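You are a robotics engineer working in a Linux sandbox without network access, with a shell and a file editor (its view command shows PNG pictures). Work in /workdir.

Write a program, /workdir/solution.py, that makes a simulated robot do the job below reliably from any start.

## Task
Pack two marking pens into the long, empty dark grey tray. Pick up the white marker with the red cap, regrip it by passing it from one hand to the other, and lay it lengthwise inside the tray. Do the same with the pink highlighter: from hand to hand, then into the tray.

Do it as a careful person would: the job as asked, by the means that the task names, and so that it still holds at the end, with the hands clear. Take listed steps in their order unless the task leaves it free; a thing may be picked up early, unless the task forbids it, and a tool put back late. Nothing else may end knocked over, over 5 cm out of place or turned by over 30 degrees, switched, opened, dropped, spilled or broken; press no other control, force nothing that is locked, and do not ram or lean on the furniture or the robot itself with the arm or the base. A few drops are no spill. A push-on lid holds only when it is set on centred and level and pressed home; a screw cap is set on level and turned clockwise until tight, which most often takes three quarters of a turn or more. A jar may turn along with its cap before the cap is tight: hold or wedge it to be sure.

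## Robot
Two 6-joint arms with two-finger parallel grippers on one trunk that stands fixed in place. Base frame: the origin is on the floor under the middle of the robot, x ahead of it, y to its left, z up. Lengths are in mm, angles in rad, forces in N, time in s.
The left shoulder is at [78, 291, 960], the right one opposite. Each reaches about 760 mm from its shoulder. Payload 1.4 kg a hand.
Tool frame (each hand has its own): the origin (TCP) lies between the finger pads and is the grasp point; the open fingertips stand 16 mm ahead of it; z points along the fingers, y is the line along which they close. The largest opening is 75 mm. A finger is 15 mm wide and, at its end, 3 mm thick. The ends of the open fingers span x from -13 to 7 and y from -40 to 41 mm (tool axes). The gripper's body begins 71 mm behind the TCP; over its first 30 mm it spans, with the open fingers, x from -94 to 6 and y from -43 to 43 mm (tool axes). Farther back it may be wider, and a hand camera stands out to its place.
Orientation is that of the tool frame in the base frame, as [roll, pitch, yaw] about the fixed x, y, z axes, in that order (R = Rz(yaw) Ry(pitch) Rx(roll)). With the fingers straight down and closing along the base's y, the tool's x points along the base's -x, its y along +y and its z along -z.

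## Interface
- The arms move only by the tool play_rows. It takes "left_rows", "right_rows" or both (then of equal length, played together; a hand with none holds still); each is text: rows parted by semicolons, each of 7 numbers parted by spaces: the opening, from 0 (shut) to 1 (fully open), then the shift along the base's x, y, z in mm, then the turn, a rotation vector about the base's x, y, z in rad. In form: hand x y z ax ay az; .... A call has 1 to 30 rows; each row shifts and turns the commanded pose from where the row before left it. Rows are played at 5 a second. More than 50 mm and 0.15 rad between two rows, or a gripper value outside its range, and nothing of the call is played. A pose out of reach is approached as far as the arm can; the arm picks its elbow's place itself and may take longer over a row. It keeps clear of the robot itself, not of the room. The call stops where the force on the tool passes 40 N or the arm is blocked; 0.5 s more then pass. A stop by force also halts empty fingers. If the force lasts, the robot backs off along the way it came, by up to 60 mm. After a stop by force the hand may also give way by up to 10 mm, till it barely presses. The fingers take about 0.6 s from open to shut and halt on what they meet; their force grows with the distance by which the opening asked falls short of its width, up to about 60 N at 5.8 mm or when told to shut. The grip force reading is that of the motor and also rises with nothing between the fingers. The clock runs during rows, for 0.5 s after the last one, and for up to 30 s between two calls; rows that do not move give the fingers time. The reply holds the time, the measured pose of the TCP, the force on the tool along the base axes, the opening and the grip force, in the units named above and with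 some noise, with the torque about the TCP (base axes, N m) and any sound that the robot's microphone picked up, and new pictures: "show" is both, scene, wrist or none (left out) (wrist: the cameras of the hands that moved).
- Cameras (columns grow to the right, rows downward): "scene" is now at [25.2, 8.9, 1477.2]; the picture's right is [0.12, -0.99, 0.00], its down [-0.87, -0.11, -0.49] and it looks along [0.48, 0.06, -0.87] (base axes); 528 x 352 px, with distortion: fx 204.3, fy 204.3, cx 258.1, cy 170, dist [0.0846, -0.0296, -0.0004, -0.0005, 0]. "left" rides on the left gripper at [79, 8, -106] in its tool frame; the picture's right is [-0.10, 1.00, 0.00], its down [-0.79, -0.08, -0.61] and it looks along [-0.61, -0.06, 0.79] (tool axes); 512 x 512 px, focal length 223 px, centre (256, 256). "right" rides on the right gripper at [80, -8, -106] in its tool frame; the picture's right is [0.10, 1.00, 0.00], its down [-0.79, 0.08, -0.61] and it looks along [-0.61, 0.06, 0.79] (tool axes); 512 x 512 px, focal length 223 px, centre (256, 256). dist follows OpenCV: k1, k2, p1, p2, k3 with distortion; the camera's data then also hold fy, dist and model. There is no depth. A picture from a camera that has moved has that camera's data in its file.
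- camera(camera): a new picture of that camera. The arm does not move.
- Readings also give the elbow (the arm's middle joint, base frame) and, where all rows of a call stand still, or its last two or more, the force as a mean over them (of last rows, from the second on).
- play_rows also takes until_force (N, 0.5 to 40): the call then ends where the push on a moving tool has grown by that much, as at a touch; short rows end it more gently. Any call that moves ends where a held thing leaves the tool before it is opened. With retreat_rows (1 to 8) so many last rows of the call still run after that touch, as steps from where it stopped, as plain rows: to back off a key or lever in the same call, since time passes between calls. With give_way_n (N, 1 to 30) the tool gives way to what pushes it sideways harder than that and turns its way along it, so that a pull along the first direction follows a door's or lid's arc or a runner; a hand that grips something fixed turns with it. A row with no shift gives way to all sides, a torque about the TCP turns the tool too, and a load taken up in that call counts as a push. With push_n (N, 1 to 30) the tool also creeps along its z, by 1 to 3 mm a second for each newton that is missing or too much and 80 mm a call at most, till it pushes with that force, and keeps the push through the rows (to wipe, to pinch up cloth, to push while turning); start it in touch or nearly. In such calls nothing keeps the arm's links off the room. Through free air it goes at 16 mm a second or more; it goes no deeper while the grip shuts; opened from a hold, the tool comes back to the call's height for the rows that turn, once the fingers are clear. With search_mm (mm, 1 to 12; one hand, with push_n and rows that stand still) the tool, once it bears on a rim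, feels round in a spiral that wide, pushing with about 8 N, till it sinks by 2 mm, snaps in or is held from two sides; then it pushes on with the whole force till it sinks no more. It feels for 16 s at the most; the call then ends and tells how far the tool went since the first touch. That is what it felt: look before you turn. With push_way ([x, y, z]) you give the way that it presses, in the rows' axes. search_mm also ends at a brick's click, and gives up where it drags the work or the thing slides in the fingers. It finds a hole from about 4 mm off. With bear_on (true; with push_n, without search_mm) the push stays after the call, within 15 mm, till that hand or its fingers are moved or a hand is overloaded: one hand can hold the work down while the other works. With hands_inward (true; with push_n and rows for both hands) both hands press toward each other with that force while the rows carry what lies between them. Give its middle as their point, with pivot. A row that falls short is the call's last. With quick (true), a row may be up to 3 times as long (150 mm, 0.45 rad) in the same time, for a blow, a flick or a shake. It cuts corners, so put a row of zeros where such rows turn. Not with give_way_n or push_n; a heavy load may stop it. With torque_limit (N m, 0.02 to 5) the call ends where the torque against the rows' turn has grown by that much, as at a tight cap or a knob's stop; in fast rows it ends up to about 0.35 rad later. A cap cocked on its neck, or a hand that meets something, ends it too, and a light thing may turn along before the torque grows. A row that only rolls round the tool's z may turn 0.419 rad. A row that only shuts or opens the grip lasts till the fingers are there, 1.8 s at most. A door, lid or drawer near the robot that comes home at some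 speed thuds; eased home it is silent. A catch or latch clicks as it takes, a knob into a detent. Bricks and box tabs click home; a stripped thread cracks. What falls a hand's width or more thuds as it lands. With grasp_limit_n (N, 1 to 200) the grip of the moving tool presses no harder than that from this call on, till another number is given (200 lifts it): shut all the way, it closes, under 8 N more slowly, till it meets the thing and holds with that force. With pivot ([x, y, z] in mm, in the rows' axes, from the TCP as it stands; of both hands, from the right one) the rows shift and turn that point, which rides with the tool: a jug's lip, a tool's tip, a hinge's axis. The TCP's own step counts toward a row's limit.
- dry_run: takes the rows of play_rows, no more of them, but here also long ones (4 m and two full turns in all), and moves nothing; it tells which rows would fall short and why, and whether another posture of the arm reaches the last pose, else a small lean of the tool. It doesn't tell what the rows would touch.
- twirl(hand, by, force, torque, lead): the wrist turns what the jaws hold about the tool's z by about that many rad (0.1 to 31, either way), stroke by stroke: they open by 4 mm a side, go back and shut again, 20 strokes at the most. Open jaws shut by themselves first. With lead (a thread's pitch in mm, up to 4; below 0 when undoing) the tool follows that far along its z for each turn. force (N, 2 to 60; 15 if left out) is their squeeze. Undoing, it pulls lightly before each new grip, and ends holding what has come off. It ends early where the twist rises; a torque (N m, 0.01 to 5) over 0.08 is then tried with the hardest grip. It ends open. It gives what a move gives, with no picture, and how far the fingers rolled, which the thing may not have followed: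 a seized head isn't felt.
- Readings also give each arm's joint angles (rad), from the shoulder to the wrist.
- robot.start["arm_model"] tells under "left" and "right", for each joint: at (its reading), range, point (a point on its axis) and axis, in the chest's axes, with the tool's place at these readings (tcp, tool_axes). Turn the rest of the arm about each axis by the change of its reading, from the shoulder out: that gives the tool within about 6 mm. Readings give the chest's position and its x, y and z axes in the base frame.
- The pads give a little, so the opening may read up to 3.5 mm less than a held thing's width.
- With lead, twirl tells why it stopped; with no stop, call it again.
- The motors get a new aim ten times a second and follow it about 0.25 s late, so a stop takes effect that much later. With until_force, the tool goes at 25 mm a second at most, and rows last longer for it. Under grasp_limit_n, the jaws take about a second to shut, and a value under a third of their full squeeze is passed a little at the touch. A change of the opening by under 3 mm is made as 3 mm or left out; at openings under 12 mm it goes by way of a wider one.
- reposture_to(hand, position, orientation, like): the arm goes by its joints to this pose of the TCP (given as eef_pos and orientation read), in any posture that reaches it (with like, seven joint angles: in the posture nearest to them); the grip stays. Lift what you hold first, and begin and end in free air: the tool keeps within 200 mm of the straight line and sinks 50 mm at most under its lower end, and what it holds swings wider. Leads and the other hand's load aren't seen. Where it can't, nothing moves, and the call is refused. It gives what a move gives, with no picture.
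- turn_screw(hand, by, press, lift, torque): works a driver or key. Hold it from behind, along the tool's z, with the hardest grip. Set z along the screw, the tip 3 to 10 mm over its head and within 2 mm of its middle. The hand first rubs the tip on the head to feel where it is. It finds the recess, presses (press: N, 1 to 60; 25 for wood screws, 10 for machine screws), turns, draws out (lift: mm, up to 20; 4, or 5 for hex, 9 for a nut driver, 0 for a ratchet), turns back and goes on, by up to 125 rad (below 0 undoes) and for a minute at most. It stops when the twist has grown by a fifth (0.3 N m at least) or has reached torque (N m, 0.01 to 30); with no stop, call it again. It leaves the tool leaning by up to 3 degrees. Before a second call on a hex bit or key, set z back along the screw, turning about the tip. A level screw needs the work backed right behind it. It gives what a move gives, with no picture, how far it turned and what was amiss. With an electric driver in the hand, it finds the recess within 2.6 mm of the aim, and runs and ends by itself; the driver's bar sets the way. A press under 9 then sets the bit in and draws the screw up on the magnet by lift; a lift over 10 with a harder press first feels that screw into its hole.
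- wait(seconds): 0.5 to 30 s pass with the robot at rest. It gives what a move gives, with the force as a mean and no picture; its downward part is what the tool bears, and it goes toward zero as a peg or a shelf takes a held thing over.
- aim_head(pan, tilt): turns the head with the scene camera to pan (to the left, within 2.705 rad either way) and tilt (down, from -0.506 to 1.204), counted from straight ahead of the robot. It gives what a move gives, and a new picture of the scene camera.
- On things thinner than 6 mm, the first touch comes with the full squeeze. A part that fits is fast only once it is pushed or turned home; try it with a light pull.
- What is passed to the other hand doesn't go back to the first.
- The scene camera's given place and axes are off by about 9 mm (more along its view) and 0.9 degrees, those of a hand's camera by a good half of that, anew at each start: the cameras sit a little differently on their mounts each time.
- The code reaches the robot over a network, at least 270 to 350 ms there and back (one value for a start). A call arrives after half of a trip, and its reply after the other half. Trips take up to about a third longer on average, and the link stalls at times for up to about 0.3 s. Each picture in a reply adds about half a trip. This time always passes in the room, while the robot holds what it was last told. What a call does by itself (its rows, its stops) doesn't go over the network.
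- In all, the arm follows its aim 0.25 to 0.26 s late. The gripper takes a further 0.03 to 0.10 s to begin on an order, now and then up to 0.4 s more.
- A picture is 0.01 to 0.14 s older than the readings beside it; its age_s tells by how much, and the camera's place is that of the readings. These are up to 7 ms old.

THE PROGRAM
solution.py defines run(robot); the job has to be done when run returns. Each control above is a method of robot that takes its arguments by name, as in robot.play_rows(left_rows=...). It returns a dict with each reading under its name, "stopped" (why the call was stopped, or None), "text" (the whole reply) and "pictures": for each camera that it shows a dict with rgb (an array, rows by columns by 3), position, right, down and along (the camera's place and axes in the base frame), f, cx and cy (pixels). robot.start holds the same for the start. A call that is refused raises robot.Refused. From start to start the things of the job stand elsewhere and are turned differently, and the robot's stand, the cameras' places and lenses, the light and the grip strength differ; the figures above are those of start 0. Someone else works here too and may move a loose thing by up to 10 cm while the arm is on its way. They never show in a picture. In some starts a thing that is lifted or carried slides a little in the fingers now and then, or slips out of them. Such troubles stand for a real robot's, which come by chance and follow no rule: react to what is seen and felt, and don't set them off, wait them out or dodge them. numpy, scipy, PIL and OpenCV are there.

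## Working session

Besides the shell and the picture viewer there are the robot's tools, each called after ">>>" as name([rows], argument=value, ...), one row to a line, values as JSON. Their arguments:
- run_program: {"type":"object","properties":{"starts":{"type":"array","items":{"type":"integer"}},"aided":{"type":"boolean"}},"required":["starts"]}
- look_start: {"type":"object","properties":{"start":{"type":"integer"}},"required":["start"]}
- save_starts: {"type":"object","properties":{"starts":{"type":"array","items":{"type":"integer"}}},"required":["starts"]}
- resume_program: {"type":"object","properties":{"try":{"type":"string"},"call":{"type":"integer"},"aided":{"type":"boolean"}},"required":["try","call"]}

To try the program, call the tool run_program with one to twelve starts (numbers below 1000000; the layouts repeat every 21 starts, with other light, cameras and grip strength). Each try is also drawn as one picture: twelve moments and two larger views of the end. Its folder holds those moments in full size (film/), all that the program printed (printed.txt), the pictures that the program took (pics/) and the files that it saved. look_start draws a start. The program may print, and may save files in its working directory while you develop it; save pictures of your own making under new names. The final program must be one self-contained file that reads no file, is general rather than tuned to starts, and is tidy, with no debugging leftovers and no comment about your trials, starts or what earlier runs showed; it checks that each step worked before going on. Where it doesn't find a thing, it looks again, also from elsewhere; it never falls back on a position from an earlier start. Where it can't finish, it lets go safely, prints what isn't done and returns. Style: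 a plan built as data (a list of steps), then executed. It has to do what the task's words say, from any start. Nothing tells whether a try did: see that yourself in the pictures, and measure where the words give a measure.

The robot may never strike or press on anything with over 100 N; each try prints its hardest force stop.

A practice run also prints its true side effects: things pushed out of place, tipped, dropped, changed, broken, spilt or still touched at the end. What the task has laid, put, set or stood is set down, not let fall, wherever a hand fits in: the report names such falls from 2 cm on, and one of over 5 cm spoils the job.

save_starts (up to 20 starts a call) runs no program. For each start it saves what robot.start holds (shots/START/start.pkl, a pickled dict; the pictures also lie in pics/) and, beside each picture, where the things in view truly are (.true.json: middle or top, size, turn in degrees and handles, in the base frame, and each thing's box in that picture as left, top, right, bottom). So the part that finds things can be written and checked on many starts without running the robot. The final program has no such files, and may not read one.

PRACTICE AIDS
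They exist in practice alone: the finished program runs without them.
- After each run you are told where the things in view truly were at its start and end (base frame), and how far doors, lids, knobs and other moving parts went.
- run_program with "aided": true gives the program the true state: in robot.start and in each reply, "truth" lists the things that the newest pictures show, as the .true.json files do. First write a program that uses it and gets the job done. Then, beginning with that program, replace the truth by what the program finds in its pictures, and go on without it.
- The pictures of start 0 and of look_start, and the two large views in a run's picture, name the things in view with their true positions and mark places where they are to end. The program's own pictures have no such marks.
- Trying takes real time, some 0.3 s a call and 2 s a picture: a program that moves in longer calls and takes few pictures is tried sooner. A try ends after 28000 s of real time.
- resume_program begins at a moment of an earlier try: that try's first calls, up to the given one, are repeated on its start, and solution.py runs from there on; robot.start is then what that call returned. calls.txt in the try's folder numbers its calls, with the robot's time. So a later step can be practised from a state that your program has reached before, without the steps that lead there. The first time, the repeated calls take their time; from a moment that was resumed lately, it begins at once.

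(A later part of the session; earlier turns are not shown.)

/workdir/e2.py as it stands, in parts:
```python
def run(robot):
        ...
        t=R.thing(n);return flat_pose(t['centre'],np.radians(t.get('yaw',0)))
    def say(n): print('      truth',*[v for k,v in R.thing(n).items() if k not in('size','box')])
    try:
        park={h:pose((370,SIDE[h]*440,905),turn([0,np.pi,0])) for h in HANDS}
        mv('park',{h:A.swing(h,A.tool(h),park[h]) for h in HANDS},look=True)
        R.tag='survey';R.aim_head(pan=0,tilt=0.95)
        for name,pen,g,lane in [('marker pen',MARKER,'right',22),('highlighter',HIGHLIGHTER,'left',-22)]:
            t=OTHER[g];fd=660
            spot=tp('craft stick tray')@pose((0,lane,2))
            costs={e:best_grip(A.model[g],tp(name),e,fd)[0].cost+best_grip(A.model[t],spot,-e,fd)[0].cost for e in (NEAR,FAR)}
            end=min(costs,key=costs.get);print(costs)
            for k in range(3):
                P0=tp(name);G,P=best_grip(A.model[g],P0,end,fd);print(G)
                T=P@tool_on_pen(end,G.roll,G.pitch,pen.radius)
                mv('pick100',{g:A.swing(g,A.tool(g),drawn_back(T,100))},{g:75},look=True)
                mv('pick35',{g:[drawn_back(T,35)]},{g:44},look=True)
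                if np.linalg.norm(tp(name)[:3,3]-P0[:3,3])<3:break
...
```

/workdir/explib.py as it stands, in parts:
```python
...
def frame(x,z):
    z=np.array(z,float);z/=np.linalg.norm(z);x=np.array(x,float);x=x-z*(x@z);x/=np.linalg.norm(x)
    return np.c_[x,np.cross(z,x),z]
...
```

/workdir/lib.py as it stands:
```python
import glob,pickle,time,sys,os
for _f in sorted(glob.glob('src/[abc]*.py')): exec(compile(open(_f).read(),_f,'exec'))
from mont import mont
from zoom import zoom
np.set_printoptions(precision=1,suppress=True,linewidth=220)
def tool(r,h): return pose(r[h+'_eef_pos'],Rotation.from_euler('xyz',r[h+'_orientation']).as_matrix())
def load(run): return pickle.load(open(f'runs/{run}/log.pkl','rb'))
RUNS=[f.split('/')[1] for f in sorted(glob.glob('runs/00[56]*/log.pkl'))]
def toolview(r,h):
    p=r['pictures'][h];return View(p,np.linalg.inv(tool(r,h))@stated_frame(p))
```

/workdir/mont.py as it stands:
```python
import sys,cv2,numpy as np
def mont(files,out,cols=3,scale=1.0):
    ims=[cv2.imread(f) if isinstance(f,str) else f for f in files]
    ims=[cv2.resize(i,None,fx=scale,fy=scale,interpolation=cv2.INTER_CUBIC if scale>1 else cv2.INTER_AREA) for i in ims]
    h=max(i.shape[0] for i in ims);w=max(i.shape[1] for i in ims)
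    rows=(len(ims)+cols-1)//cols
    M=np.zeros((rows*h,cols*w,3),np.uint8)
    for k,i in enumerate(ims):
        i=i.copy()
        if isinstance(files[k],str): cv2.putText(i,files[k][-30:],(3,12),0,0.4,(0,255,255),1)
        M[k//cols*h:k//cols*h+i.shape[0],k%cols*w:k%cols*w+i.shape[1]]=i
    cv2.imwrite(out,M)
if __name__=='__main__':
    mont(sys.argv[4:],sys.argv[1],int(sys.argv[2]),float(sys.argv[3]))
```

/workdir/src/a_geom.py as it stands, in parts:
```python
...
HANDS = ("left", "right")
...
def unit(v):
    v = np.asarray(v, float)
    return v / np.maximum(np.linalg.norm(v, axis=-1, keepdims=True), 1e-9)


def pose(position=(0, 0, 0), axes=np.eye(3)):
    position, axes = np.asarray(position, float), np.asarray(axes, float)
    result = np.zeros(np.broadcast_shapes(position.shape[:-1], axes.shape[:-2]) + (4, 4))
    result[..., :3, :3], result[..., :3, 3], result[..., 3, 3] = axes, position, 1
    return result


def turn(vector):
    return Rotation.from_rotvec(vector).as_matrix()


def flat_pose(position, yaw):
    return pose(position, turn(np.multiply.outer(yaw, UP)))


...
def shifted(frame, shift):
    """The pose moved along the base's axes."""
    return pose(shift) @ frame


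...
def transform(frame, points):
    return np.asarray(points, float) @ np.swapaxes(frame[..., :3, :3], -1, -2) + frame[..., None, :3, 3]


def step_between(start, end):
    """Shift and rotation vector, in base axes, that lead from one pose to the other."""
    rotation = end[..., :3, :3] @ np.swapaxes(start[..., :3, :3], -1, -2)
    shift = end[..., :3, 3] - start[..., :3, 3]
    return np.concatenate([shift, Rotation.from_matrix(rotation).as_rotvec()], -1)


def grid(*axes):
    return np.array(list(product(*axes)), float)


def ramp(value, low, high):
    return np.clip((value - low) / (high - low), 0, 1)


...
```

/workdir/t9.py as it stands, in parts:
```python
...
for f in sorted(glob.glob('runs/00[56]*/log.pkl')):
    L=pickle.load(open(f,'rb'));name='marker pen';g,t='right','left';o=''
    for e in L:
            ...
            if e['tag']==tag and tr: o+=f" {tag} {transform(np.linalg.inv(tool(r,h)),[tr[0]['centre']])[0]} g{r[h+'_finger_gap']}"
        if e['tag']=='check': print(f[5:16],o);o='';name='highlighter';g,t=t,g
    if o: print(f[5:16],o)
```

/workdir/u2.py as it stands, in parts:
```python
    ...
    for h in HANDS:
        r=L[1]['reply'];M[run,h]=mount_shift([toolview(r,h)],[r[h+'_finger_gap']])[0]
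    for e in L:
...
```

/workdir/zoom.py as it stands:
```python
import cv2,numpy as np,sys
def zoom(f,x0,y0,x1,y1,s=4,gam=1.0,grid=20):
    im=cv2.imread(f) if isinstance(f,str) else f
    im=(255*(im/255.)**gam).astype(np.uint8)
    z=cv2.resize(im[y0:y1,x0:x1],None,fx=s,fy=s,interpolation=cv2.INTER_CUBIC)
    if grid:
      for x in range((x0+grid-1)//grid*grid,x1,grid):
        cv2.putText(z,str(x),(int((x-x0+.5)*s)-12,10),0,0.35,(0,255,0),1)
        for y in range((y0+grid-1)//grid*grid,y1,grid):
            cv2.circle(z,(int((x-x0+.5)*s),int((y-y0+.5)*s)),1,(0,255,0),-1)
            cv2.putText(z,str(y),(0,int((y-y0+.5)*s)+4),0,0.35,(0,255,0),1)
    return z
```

View /workdir/v/a.png

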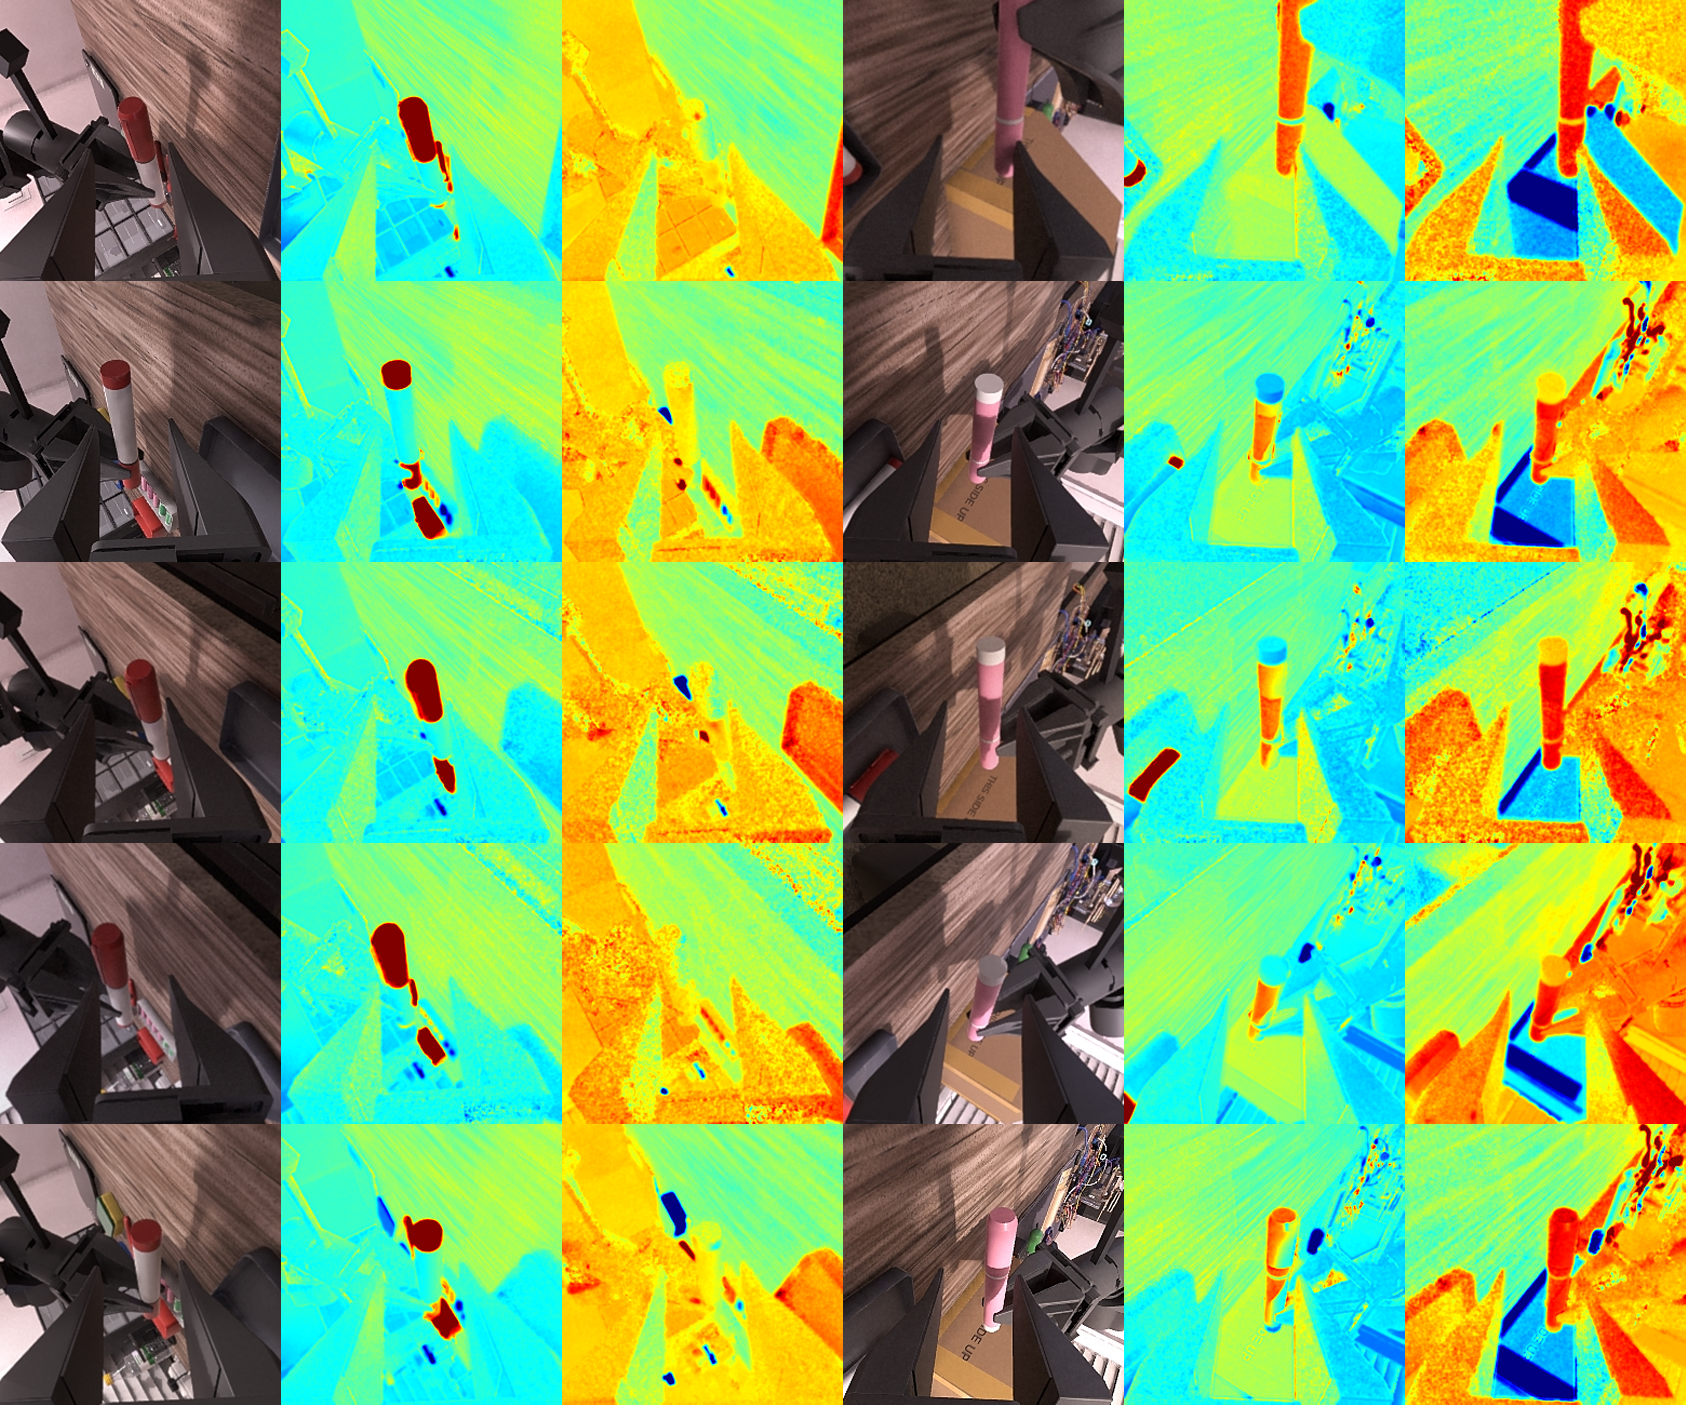

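```bash
cd /workdir && cat > src/b_things.py <<'EOF'

# ---------------------------------------------------------------- the things and the gripper

@dataclass(frozen=True)
class Pen:
    """A pen: its radius along its axis, the cap last, and its bands (colour, from, to)."""
    name: str
    profile: tuple
    bands: tuple
    half_width: float

    @property
    def half_length(self):
        return self.profile[-1][0]

    @property
    def half_height(self):
        return self.half_width

    def outlines(self, eye):
        """For each band, its colour and the loop round what an eye there sees of it."""
        facing = np.arctan2(eye[2], eye[1])
        edge = np.arccos(min(self.half_width / (np.hypot(*eye[1:]) + 1e-9), 1))
        sweep = np.linspace(0, 1, 10, endpoint=False)
        for colour, start, end in self.bands:
            along, angle = [], []
            for way, first, last in ((1, start, end), (-1, end, start)):
                side = np.linspace(first, last, 2 + int(abs(last - first) / 5), endpoint=False)
                shows_face = way * eye[0] > way * last >= self.half_length
                arc = 2 * (np.pi - edge) if shows_face else -2 * edge
                along += [*side, *np.full(len(sweep), last)]
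                angle += [*np.full(len(side), way * edge), *(way * (edge + arc * sweep))]
            radius, angle = np.interp(along, *zip(*self.profile)), facing + np.array(angle)
            yield colour, np.stack([along, radius * np.cos(angle), radius * np.sin(angle)], -1)


@dataclass(frozen=True)
class Tray:
    name: str
    half_length: float
    half_width: float
    half_height: float
    corner: float

    @property
    def bands(self):
        return (("grey", -self.half_length, self.half_length),)

    def outlines(self, eye):
        """The loop along the foot of the walls that face the eye and the rim of the others."""
        angle = np.linspace(0, 2 * np.pi, 96, endpoint=False)
        half = np.array([self.half_length, self.half_width])
        ray = np.stack([np.cos(angle), np.sin(angle)], -1)
        border = ray / np.abs(ray).max(1, keepdims=True) * half
        core = np.clip(border, self.corner - half, half - self.corner)
        outward = unit(border - core)
        rim = core + self.corner * outward
        faces_eye = ((eye[:2] - rim) * outward).sum(1) > 0
        yield "grey", np.column_stack([rim, np.where(faces_eye, -1, 1) * self.half_height])


MARKER = Pen("white marker", ((-67.5, 8.0), (19.0, 8.0), (19.5, 9.0), (61.5, 9.0), (67.5, 7.2)),
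             (("red", -67.5, -59.5), ("white", -59.5, 19.0), ("red", 21.5, 67.5)), 8.7)
HIGHLIGHTER = Pen("pink highlighter", ((-61.0, 7.7), (17.0, 7.7), (17.5, 8.5), (55.0, 8.5), (61.0, 6.8)),
                  (("white", -61.0, -53.0), ("pink", -53.0, 61.0)), 8.2)
TRAY = Tray("tray", 87.5, 50.0, 9.0, 10.0)
TRAY_FLOOR = 3.0
DESK_HEIGHT = 750.0

FULL_GAP = 75.0
FINGERTIP = np.array([1.5, 0.0, 15.5])
TIP_HALF_WIDTH = 5.0
# One finger as the hand camera sees it, y from its inner face: back edge, tip, outer edge.
FINGER_OUTLINE = np.array([(-39.0, 0, -29.3), (-20.0, 0, -2.3), (-3.5, 0, 15.7), (6.3, 0, 15.4),
                           (6.3, 1.5, 15.4), (5.0, 6.3, -8.3), (6.4, 22.8, -52.3)])
# Outermost corners of the gripper's body, its camera and the wrist.
HAND_CORNERS = np.vstack([grid((-94, 6), (-48, 48), (-62, -100)),
                          grid((100,), (-22, 22), (-95, -125)),
                          grid((-85, -5), (-40, 40), (-170,))])


def both_fingers(points, gap):
    finger = np.asarray(points, float) + (0, gap / 2, 0)
    return np.array([finger, finger * (1, -1, 1)])


def lowest_tip(tool, gap):
    corners = both_fingers(FINGER_OUTLINE[2:5], gap).reshape(-1, 3)
    return transform(tool, corners)[..., 2].min(-1)
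EOF
cat > src/c1_view.py <<'EOF'

# ---------------------------------------------------------------- pictures

def sample(image, pixels):
    """The values of a grey image at the pixels; NaN outside it."""
    places = np.ascontiguousarray(pixels, np.float32).reshape(-1, pixels.shape[-2], 2)
    return cv2.remap(image, places, None, cv2.INTER_LINEAR, borderValue=np.nan).reshape(pixels.shape[:-1])


def blurred(image, sigma):
    return cv2.GaussianBlur(np.asarray(image, np.float32), (0, 0), sigma)


def stated_frame(picture):
    return pose(picture["position"], np.transpose([picture[k] for k in ("right", "down", "along")]))


class View:
    """A picture with its camera's pose, and how well each pixel fits each colour."""

    def __init__(self, picture, frame):
        self.frame = frame
        self.focal = np.array([picture["f"], picture.get("fy", picture["f"])])
        self.centre = np.array([picture["cx"], picture["cy"]]) - 0.5
        self.distortion = picture.get("dist", (0, 0))[:2]
        self.channels = cv2.split(blurred(picture["rgb"], 0.7))
        red, green, blue = np.log(np.add(self.channels, 8))
        self.tones = np.array([red - green, blue - green, green])
        self.colours = {}

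    def project(self, points):
        local = (points - self.frame[:3, 3]) @ self.frame[:3, :3]
        flat = local[..., :2] / np.maximum(local[..., 2:], 1.0)
        k1, k2 = self.distortion
        if k1 or k2:
            square = np.minimum((flat ** 2).sum(-1, keepdims=True), 3.0)
            flat = flat * (1 + k1 * square + k2 * square ** 2)
        return flat * self.focal + self.centre

    def sort_colours(self, wood):
        """Tell the colours by their hue against the wood's, which light and shadow leave alone."""
        red, blue, light = self.tones - np.float32(wood)[:, None, None]
        self.colours = {
            "wood": ramp(np.hypot(red, blue), 0.16, 0.09),
            "red": ramp(red - np.maximum(blue, -2 * blue), 0.2, 0.5),
            "pink": ramp(red + blue, 0.08, 0.22) * ramp(blue - 0.3 * np.abs(red), 0.04, 0.11),
            "white": ramp(blue - red, 0.08, 0.2) * ramp(red, -0.04, -0.12) * ramp(light, -0.6, -0.15),
            "grey": ramp(blue - red, 0.12, 0.26) * ramp(red, -0.02, -0.1) * ramp(light, 0.3, 0.0)}

    def hide(self, polygons):
        """Leave out what lies in or next to these outlines of pixels."""
        hidden = np.zeros(self.tones.shape[1:], np.uint8)
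        for polygon in polygons:
            cv2.fillConvexPoly(hidden, cv2.convexHull(np.round(polygon).astype(np.int32)), 1)
        hidden = cv2.dilate(hidden, np.ones((5, 5))) > 0
        for image in self.colours.values():
            image[hidden] = np.nan


def maximise(score, spread, start=0.0, rounds=12, count=200):
    """Parameters with the highest score, by a search that narrows round its best draws."""
    random = np.random.default_rng(0)
    spread = np.asarray(spread, float)
    draws = start + random.normal(size=(8 * count, len(spread))) * spread
    draws[0] = start
    for _ in range(rounds):
        best = draws[np.argsort(-score(draws))[:count // 8]]
        first, second, third = best[random.integers(len(best), size=(3, count))]
        jitter = random.normal(size=first.shape) * spread / 50
        draws = np.vstack([best, first + 0.6 * (second - third) + jitter])
    return best[0]


def mount_shift(view, gap):
    """How far a hand's camera sits from its stated place, and how well the fingers then fit."""
    share = (np.arange(10)[:, None, None] + 0.5) / 10
    edges = np.diff(FINGER_OUTLINE, axis=0)
    points, onward = (both_fingers((FINGER_OUTLINE[:-1] + s * edges).reshape(-1, 3), gap)
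                      for s in (share, share + 0.01))
    along = unit(view.project(onward) - view.project(points))
    outward = (along[..., ::-1] * [[[1, -1]], [[-1, 1]]]).reshape(-1, 2)
    shift = np.zeros(3)
    for width, spread in ((4.0, (6, 6, 14)), (1.2, (1, 1, 3))):
        light = blurred(np.log(view.channels[0] + 25), width / 3)

        def contrast(shifts):
            pixels = view.project(points.reshape(-1, 3) - (shifts @ view.frame[:3, :3].T)[:, None])
            step = sample(light, pixels + width * outward) - sample(light, pixels - width * outward)
            return np.nan_to_num(np.tanh(step / 0.6)).mean(1)

        shift = maximise(contrast, spread, shift, count=500)
    return view.frame[:3, :3] @ shift, contrast(shift[None])[0]
EOF
cat > src/c2_fit.py <<'EOF'

# ---------------------------------------------------------------- finding things in a picture

class Outline:
    """The edge of one coloured band of a thing, as a view would show it at a pose."""

    def __init__(self, view, frame, colour, points):
        self.view, self.image, self.points = view, view.colours[colour], points
        pixels = self.pixels(frame)
        along = (np.roll(pixels, -1, 0) - np.roll(pixels, 1, 0)) / 2
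        self.lengths = np.linalg.norm(along, axis=1)
        outward = along[:, ::-1] * (1, -1)
        self.outward = unit(outward) * np.sign((outward * pixels).sum())
        step = np.nan_to_num([self.step(channel, pixels, 2.0) for channel in view.channels])
        self.match = self.step(self.image, pixels, 2.5)
        self.tint = step / (np.linalg.norm(step, axis=0) + 10) ** 2 * ramp(np.nan_to_num(self.match), 0.1, 0.5)

    def pixels(self, frames):
        return self.view.project(transform(frames, self.points))

    def step(self, image, pixels, width):
        return sample(image, pixels - width * self.outward) - sample(image, pixels + width * self.outward)

    def colour_score(self, frames, width):
        """Pixels of outline that have the band's colour inside and not outside."""
        pixels = self.pixels(frames)
        return sum(np.nan_to_num(self.step(self.image, pixels, w)) for w in (width, width / 3)) @ self.lengths / 2

    def edge_score(self, frames):
        """Pixels of outline that lie on the sharpest change from the inner to the outer tint."""
        pixels = self.pixels(frames)
        steps = np.nan_to_num([self.step(channel, pixels, 1.0) for channel in self.view.channels])
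        return 2 * (steps * self.tint[:, None]).sum(0) @ self.lengths


@dataclass(frozen=True)
class Sighting:
    frame: np.ndarray
    quality: float
    seen: float


def outlines_at(view, thing, frame):
    eye = (np.linalg.inv(frame) @ view.frame)[:3, 3]
    return [Outline(view, frame, colour, points) for colour, points in thing.outlines(eye)]


def fit(view, thing, guess, spread):
    """The pose near the guess that suits the picture; spread: its doubt in the thing's axes."""
    spread, change = np.asarray(spread, float), np.zeros(6)

    def frames(changes):
        return guess @ pose((changes * spread)[..., :3], turn((changes * spread)[..., 3:]))

    for width, reach in ((5.0, 1.2), (2.5, 0.4), (None, 0.2)):
        outlines = outlines_at(view, thing, frames(change))

        def score(changes):
            tried = frames(changes)
            matched = sum(o.colour_score(tried, width) if width else o.edge_score(tried) for o in outlines)
            return matched - 3.0 * (changes ** 2).sum(1)

        change = maximise(score, reach * (spread > 0), change)
    outlines = outlines_at(view, thing, frames(change))
    match, lengths = (np.concatenate([getattr(o, name) for o in outlines]) for name in ("match", "lengths"))
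    seen = np.isfinite(match) @ lengths
    return Sighting(frames(change), np.nan_to_num(match) @ lengths / max(seen, 40), seen / lengths.sum())
EOF
cat >> lib.py <<'EOF'
GD=np.c_[grid(np.arange(420,600,6),np.arange(-500,500,6)),np.full(30*167,750.)]
class Cal:
    def __init__(s,L):
        s.mount={};s.wood={}
        for h in HANDS:
            r=L[1]['reply'];v=toolview(r,h);sh,q=mount_shift(v,r[h+'_finger_gap']);s.mount[h]=shifted(v.frame,sh)
            v.frame=tool(r,h)@s.mount[h];uv=v.project(GD);ok=uv[:,1]<230
            s.wood[h]=[np.nanmedian(sample(t,uv[ok])) for t in v.tones]
        p=L[2]['reply']['pictures']['scene'];v=View(p,stated_frame(p));s.wood['scene']=[np.nanmedian(sample(t,v.project(GD))) for t in v.tones]
    def view(s,r,h):
        p=r['pictures'][h]
        v=View(p,tool(r,h)@s.mount[h] if h!='scene' else stated_frame(p));v.rgb=p['rgb'];v.sort_colours(s.wood[h])
        if h!='scene':
            f=v.project(transform(tool(r,h),both_fingers(FINGER_OUTLINE,r[h+'_finger_gap'])))
            y=f[:,0,1].max()
            v.hide([*f,np.array([f[0,-1],f[1,-1],(f[0,-1,0],512),(f[1,-1,0],512)])])
        return v
def draw(v,items,s=2,box=None):
    x0,y0,x1,y1=box or (0,0,v.rgb.shape[1],v.rgb.shape[0])
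    im=cv2.resize(v.rgb[y0:y1,x0:x1,::-1],None,fx=s,fy=s,interpolation=cv2.INTER_CUBIC)
    for thing,F,c in items:
        for o in outlines_at(v,thing,F):
            for p,m in zip((o.pixels(F)-(x0,y0)+.5)*s-.5,o.match):
                if abs(p).max()<5000: cv2.circle(im,tuple(np.round(p*8).astype(int)),8,c if m>0.4 else (255,128,0) if np.isnan(m) else (0,255,255),-1,cv2.LINE_AA,3)
    return im
def txt(im,*ls):
    for i,l in enumerate(ls): cv2.putText(im,l,(3,14+15*i),0,0.45,(0,0,0),3);cv2.putText(im,l,(3,14+15*i),0,0.45,(0,255,255),1)
    return im
def truth(r,name):
    for k in r.get('truth',[]):
        if k['name']==name: return flat_pose(k['centre'],np.radians(k.get('yaw',0)))
NAMES={MARKER:'marker pen',HIGHLIGHTER:'highlighter',TRAY:'craft stick tray'}
EOF
cat > u5.py <<'EOF'
from lib import *
ims=[];res=[]
for run in RUNS:
    L=load(run);C=Cal(L)
    for i,e in enumerate(L):
        if e['tag'] in('pick100','pick35','touch'):
            r=e['reply'];h=list(r['pictures'])[0];pen=MARKER if h=='right' else HIGHLIGHTER
            v=C.view(r,h);T=truth(r,NAMES[pen]);t=time.time()
            ss=[fit(v,pen,T@flat_pose((0,0,0),a),(12,12,8,0,.06,.08)) for a in (0,np.pi)];k=int(ss[1].quality>ss[0].quality);s=ss[k]
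            d=step_between(T@flat_pose((0,0,0),np.pi*k),s.frame)
            print(run,i,e['tag'],pen.name,k,'q %.2f/%.2f seen %.2f'%(s.quality,ss[1-k].quality,s.seen),d[:3],np.degrees(d[3:]),'%.2f'%(time.time()-t))
            res.append((run,i,h,pen.name,s.frame))
            if e['tag']=='pick35': ims.append(txt(draw(v,[(pen,s.frame,(0,255,0))],1.6,(205,20,315,300)),run[4:],'%.2f'%s.quality))
pickle.dump(res,open('fits.pkl','wb'))
mont(ims,'v/a.png',10,1)
EOF
python3 u5.py
```

```text
005_start0 3 pick100 white marker 0 q 0.88/0.52 seen 1.00 [-4.3 -1.3 -5.6] [-2.7  3.1  3.4] 0.33
005_start0 4 pick35 white marker 0 q 0.88/0.47 seen 1.00 [-1.3 -1.2 -3.9] [-1.6  1.9  3.3] 0.27
005_start0 5 touch white marker 0 q 0.76/0.41 seen 1.00 [-0.2 -1.1 -4.6] [-1.5  1.7  3.2] 0.28
005_start0 21 pick100 pink highlighter 0 q 0.91/0.60 seen 1.00 [-7.2 -2.1 -5.7] [-1.5  4.2  0.3] 0.21
005_start0 22 pick35 pink highlighter 0 q 0.88/0.49 seen 1.00 [-4.5  1.8 -4.2] [-1.5  4.   0.5] 0.22
005_start0 23 touch pink highlighter 0 q 0.72/0.26 seen 1.00 [-2.3  3.6 -5.7] [-1.3  3.6  0.7] 0.21
005_start2 3 pick100 white marker 0 q 0.95/0.71 seen 1.00 [-1.5  5.7 -3.1] [ 1.3 -0.1  0.7] 0.28
005_start2 4 pick35 white marker 0 q 0.92/0.70 seen 1.00 [ 0.1  3.6 -3.5] [ 1.3 -0.1  0.8] 0.27
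005_start2 5 touch white marker 0 q 0.89/0.66 seen 1.00 [ 0.6  2.6 -3.7] [ 1.  -0.1  0.7] 0.28
005_start2 21 pick100 pink highlighter 0 q 0.84/0.69 seen 1.00 [ 5.3 -6.2  1. ] [ 2.3  0.4 -1.1] 0.21
005_start2 22 pick35 pink highlighter 0 q 0.93/0.69 seen 1.00 [ 2.8 -5.2 -0.2] [ 2.2  0.4 -0.7] 0.21
005_start2 23 touch pink highlighter 0 q 0.82/0.69 seen 1.00 [ 2.4 -4.  -1.6] [ 0.4  0.1 -0.7] 0.23
006_start1 3 pick100 white marker 0 q 0.95/0.56 seen 1.00 [12.2  8.6 -0.5] [ 1.2 -0.7  0.8] 0.26
006_start1 4 pick35 white marker 0 q 0.84/0.58 seen 1.00 [6.2 7.6 0.4] [-1.7  0.9  1.1] 0.27
006_start1 5 touch white marker 0 q 0.80/0.60 seen 1.00 [ 3.4  6.8 -1.9] [-1.8  1.   1.3] 0.27
006_start1 23 pick100 pink highlighter 0 q 0.96/0.74 seen 1.00 [-5.1 -0.2 -1.4] [-2.6  1.3  0.3] 0.21
006_start1 24 pick35 pink highlighter 0 q 0.94/0.71 seen 1.00 [-0.8  2.9 -2.2] [-2.1  1.1  0.6] 0.21
006_start1 25 touch pink highlighter 0 q 0.92/0.69 seen 1.00 [ 0.7  3.4 -1.8] [-2.7  1.4  0.6] 0.21
006_start10 3 pick100 white marker 0 q 0.89/0.62 seen 1.00 [-0.4 -3.8  3.1] [-3.6  1.2 -0.8] 0.27
006_start10 4 pick35 white marker 0 q 0.83/0.60 seen 1.00 [-0.1 -2.6  1.3] [-3.   1.  -0.8] 0.27
006_start10 5 touch white marker 0 q 0.78/0.63 seen 0.97 [ 0.7 -1.2 -0.7] [-2.6  0.8 -0.9] 0.28
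006_start10 23 pick100 pink highlighter 0 q 0.53/0.38 seen 1.00 [-1.6 -2.  -0.1] [ 3.   3.6 -1.3] 0.22
006_start10 24 pick35 pink highlighter 0 q 0.59/0.41 seen 1.00 [ 1.  -1.2  0. ] [ 2.7  3.3 -1.3] 0.21
006_start10 25 touch pink highlighter 0 q 0.61/0.43 seen 1.00 [ 3.1 -0.4 -0.4] [ 2.6  3.3 -1. ] 0.23
006_start12 3 pick100 white marker 0 q 0.86/0.61 seen 1.00 [ 1.6 -2.  -1.7] [0.5 0.5 3.1] 0.27
006_start12 4 pick35 white marker 0 q 0.76/0.60 seen 1.00 [ 0.8 -1.6 -3.1] [1.8 1.9 3.1] 0.30
006_start12 5 touch white marker 0 q 0.80/0.62 seen 0.87 [-0.7 -0.5 -3.6] [2.1 2.3 2.9] 0.28
006_start15 3 pick100 white marker 0 q 0.92/0.68 seen 1.00 [2.7 2.5 1.6] [-0.5  0.2 -0.7] 0.36
006_start15 4 pick35 white marker 0 q 0.86/0.62 seen 1.00 [1.8 2.9 1. ] [-0.5  0.2 -0.7] 0.34
006_start15 5 touch white marker 0 q 0.84/0.58 seen 1.00 [ 1.6  3.6 -0.2] [-0.4  0.2 -0.7] 0.28
006_start15 23 pick100 pink highlighter 0 q 0.76/0.65 seen 1.00 [ 0.5 -7.8  8.4] [ 0.9  1.  -2.5] 0.21
006_start15 24 pick35 pink highlighter 0 q 0.81/0.68 seen 1.00 [ 0.3 -5.4  6.1] [ 1.5  1.7 -2.8] 0.29
006_start15 25 touch pink highlighter 0 q 0.73/0.42 seen 1.00 [ 1.2 -4.9  1. ] [ 0.5  0.6 -2.5] 0.28
006_start17 3 pick100 white marker 0 q 0.94/0.59 seen 1.00 [ 2.1  8.9 -2.8] [ 1.2 -0.7  1.1] 0.38
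006_start17 4 pick35 white marker 0 q 0.92/0.61 seen 1.00 [ 0.2  7.8 -2.6] [ 1.2 -0.7  1.1] 0.38
006_start17 5 touch white marker 0 q 0.89/0.61 seen 1.00 [-0.5  6.6 -3. ] [ 0.2 -0.1  1.4] 0.38
006_start17 23 pick100 pink highlighter 0 q 0.88/0.70 seen 1.00 [-5.  -0.8 -3.2] [-0.6 -0.1 -2. ] 0.29
006_start17 24 pick35 pink highlighter 0 q 0.76/0.52 seen 1.00 [-2.8 -2.3 -3.1] [ 2.7  0.3 -1.5] 0.28
006_start17 25 touch pink highlighter 0 q 0.75/0.56 seen 0.95 [-2.  -2.3 -3.6] [ 2.   0.2 -1.6] 0.29
006_start3 3 pick100 white marker 0 q 0.88/0.63 seen 1.00 [-2.1  0.7  1.2] [2.4 0.3 3.5] 0.38
006_start3 4 pick35 white marker 0 q 0.82/0.52 seen 1.00 [-3.5 -2.8  0.8] [2.5 0.3 3. ] 0.38
006_start3 5 touch white marker 0 q 0.78/0.54 seen 1.00 [-4.2 -3.7 -0.1] [2.6 0.3 3. ] 0.38
006_start3 23 pick100 pink highlighter 0 q 0.83/0.62 seen 1.00 [-6.3  1.9 -0.7] [ 2.6  0.8 -1.1] 0.28
006_start3 24 pick35 pink highlighter 0 q 0.82/0.74 seen 1.00 [-2.5  1.1 -2.5] [ 1.8  0.6 -1.1] 0.28
006_start3 25 touch pink highlighter 0 q 0.80/0.58 seen 1.00 [-0.6  1.8 -2.5] [ 2.   0.6 -0.9] 0.29
006_start4 3 pick100 white marker 0 q 0.92/0.63 seen 1.00 [ 1.4  2.9 -0.6] [0.2 1.7 2.5] 0.38
006_start4 4 pick35 white marker 0 q 0.83/0.57 seen 1.00 [-0.1 -1.1  1.7] [0.6 6.2 2.6] 0.39
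006_start4 5 touch white marker 0 q 0.80/0.58 seen 1.00 [ 0.2 -0.6  0.5] [0.6 5.6 2.5] 0.39
006_start4 23 pick100 pink highlighter 0 q 0.94/0.77 seen 1.00 [ 5.2 -0.4  4.2] [ 0.1 -0.6 -1.8] 0.30
006_start4 24 pick35 pink highlighter 0 q 0.90/0.63 seen 1.00 [ 3.  -0.1  2.6] [ 0.4 -2.1 -1.6] 0.28
006_start4 25 touch pink highlighter 0 q 0.86/0.73 seen 1.00 [ 1.6 -0.3  1. ] [ 0.3 -1.6 -1.6] 0.29
006_start5 3 pick100 white marker 0 q 0.91/0.67 seen 1.00 [7.9 6.7 3. ] [-0.2 -0.  -0.2] 0.36
006_start5 4 pick35 white marker 0 q 0.89/0.67 seen 1.00 [2.7 5.2 1.8] [-0.6 -0.  -0.5] 0.37
006_start5 5 touch white marker 0 q 0.84/0.63 seen 1.00 [ 1.7  4.7 -1.3] [ 0.2  0.  -0.2] 0.31
006_start5 23 pick100 pink highlighter 0 q 0.94/0.66 seen 1.00 [-6.4  1.2  0.9] [0.4 4.1 0.8] 0.21
006_start5 24 pick35 pink highlighter 0 q 0.87/0.52 seen 1.00 [-3.9  2.7 -0.2] [0.3 3.8 1. ] 0.20
006_start5 25 touch pink highlighter 0 q 0.75/0.42 seen 0.99 [-2.1  3.1 -1.7] [0.3 3.  1.2] 0.25
006_start6 3 pick100 white marker 0 q 0.94/0.69 seen 1.00 [ 0.1 -1.3 -0.1] [1.  1.6 1.9] 0.38
006_start6 4 pick35 white marker 0 q 0.91/0.66 seen 1.00 [-0.3 -4.1 -0.5] [1.1 1.8 1.5] 0.30
006_start6 5 touch white marker 0 q 0.80/0.58 seen 1.00 [-0.5 -4.3 -1.3] [1.  1.6 1.7] 0.28
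006_start6 23 pick100 pink highlighter 0 q 0.87/0.75 seen 1.00 [ 1.7 -1.7  8.5] [ 0.2  0.2 -1.6] 0.22
006_start6 24 pick35 pink highlighter 0 q 0.85/0.72 seen 0.94 [ -2.8 -10.8   7.6] [ 0.3  0.4 -1.6] 0.22
006_start6 25 pick100 pink highlighter 0 q 0.87/0.76 seen 1.00 [ 0.5  4.7 11.3] [ 0.7  1.  -0.6] 0.21
006_start6 26 pick35 pink highlighter 0 q 0.85/0.66 seen 1.00 [-2.   2.3  7. ] [ 0.3  0.4 -0.8] 0.21
006_start6 27 pick100 pink highlighter 0 q 0.82/0.66 seen 1.00 [1.2 4.5 9.9] [ 0.6  0.8 -1. ] 0.21
006_start6 28 pick35 pink highlighter 0 q 0.83/0.70 seen 1.00 [-2.6  3.   7.5] [ 0.4  0.6 -1.1] 0.21
006_start6 29 touch pink highlighter 0 q 0.81/0.63 seen 0.97 [-1.9  1.9  3.8] [-0.3 -0.4 -0.9] 0.21
006_start7 3 pick100 white marker 0 q 0.93/0.70 seen 1.00 [8.  7.3 0.4] [-1.2 -0.2  2.3] 0.27
006_start7 4 pick35 white marker 0 q 0.88/0.67 seen 1.00 [5.8 7.  0.1] [-1.4 -0.3  2.2] 0.29
006_start7 5 touch white marker 0 q 0.86/0.66 seen 1.00 [ 4.5  7.4 -1.2] [-1.1 -0.2  2.3] 0.30
006_start7 23 pick100 pink highlighter 0 q 0.92/0.81 seen 1.00 [-5.1  3.  -7.2] [-0.3  0.1  2. ] 0.20
006_start7 24 pick35 pink highlighter 0 q 0.73/0.66 seen 1.00 [-2.9  2.9 -1.1] [-0.5  0.1  1.9] 0.20
006_start7 25 touch pink highlighter 0 q 0.62/0.59 seen 1.00 [-0.9  2.9 -1.8] [-0.3  0.   2. ] 0.21
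006_start8 3 pick100 white marker 0 q 0.92/0.55 seen 1.00 [-7.2  4.1 -2.4] [3.4 2.  3.9] 0.27
006_start8 4 pick35 white marker 0 q 0.90/0.49 seen 1.00 [-4.7  3.6 -2.5] [3.6 2.1 3.9] 0.26
006_start8 5 touch white marker 0 q 0.81/0.39 seen 1.00 [-2.6  3.7 -3.3] [3.2 1.8 3.8] 0.28
006_start8 23 pick100 pink highlighter 0 q 0.62/0.47 seen 1.00 [ 1.4 -4.6  1.3] [-0.2  1.2 -1.5] 0.21
006_start8 24 pick35 pink highlighter 0 q 0.90/0.73 seen 1.00 [ 1.7 -0.3  1.1] [-0.1  0.7 -1.2] 0.20
006_start8 25 touch pink highlighter 0 q 0.86/0.68 seen 1.00 [1.2 0.6 2.1] [ 0.1 -0.5 -1.1] 0.22
006_start9 3 pick100 white marker 0 q 0.92/0.70 seen 1.00 [ 9.6 16.2  1.3] [-1.8 -0.9  5.1] 0.27
006_start9 4 pick35 white marker 0 q 0.85/0.65 seen 1.00 [ 6.2 16.4  0.9] [-1.5 -0.7  5. ] 0.27
006_start9 5 touch white marker 0 q 0.81/0.67 seen 1.00 [ 4.9 15.6  0.6] [-2. -1.  5.] 0.28
006_start9 23 pick100 pink highlighter 0 q 0.80/0.57 seen 1.00 [-0.8  1.1  2.8] [-0.1  2.3  2.3] 0.21
006_start9 24 pick35 pink highlighter 0 q 0.82/0.57 seen 1.00 [-1.6  2.2  2.2] [-0.1  2.3  2.5] 0.21
006_start9 25 touch pink highlighter 0 q 0.57/0.17 seen 0.95 [-2.   1.2  1.1] [-0.1  2.4  2.5] 0.21
```

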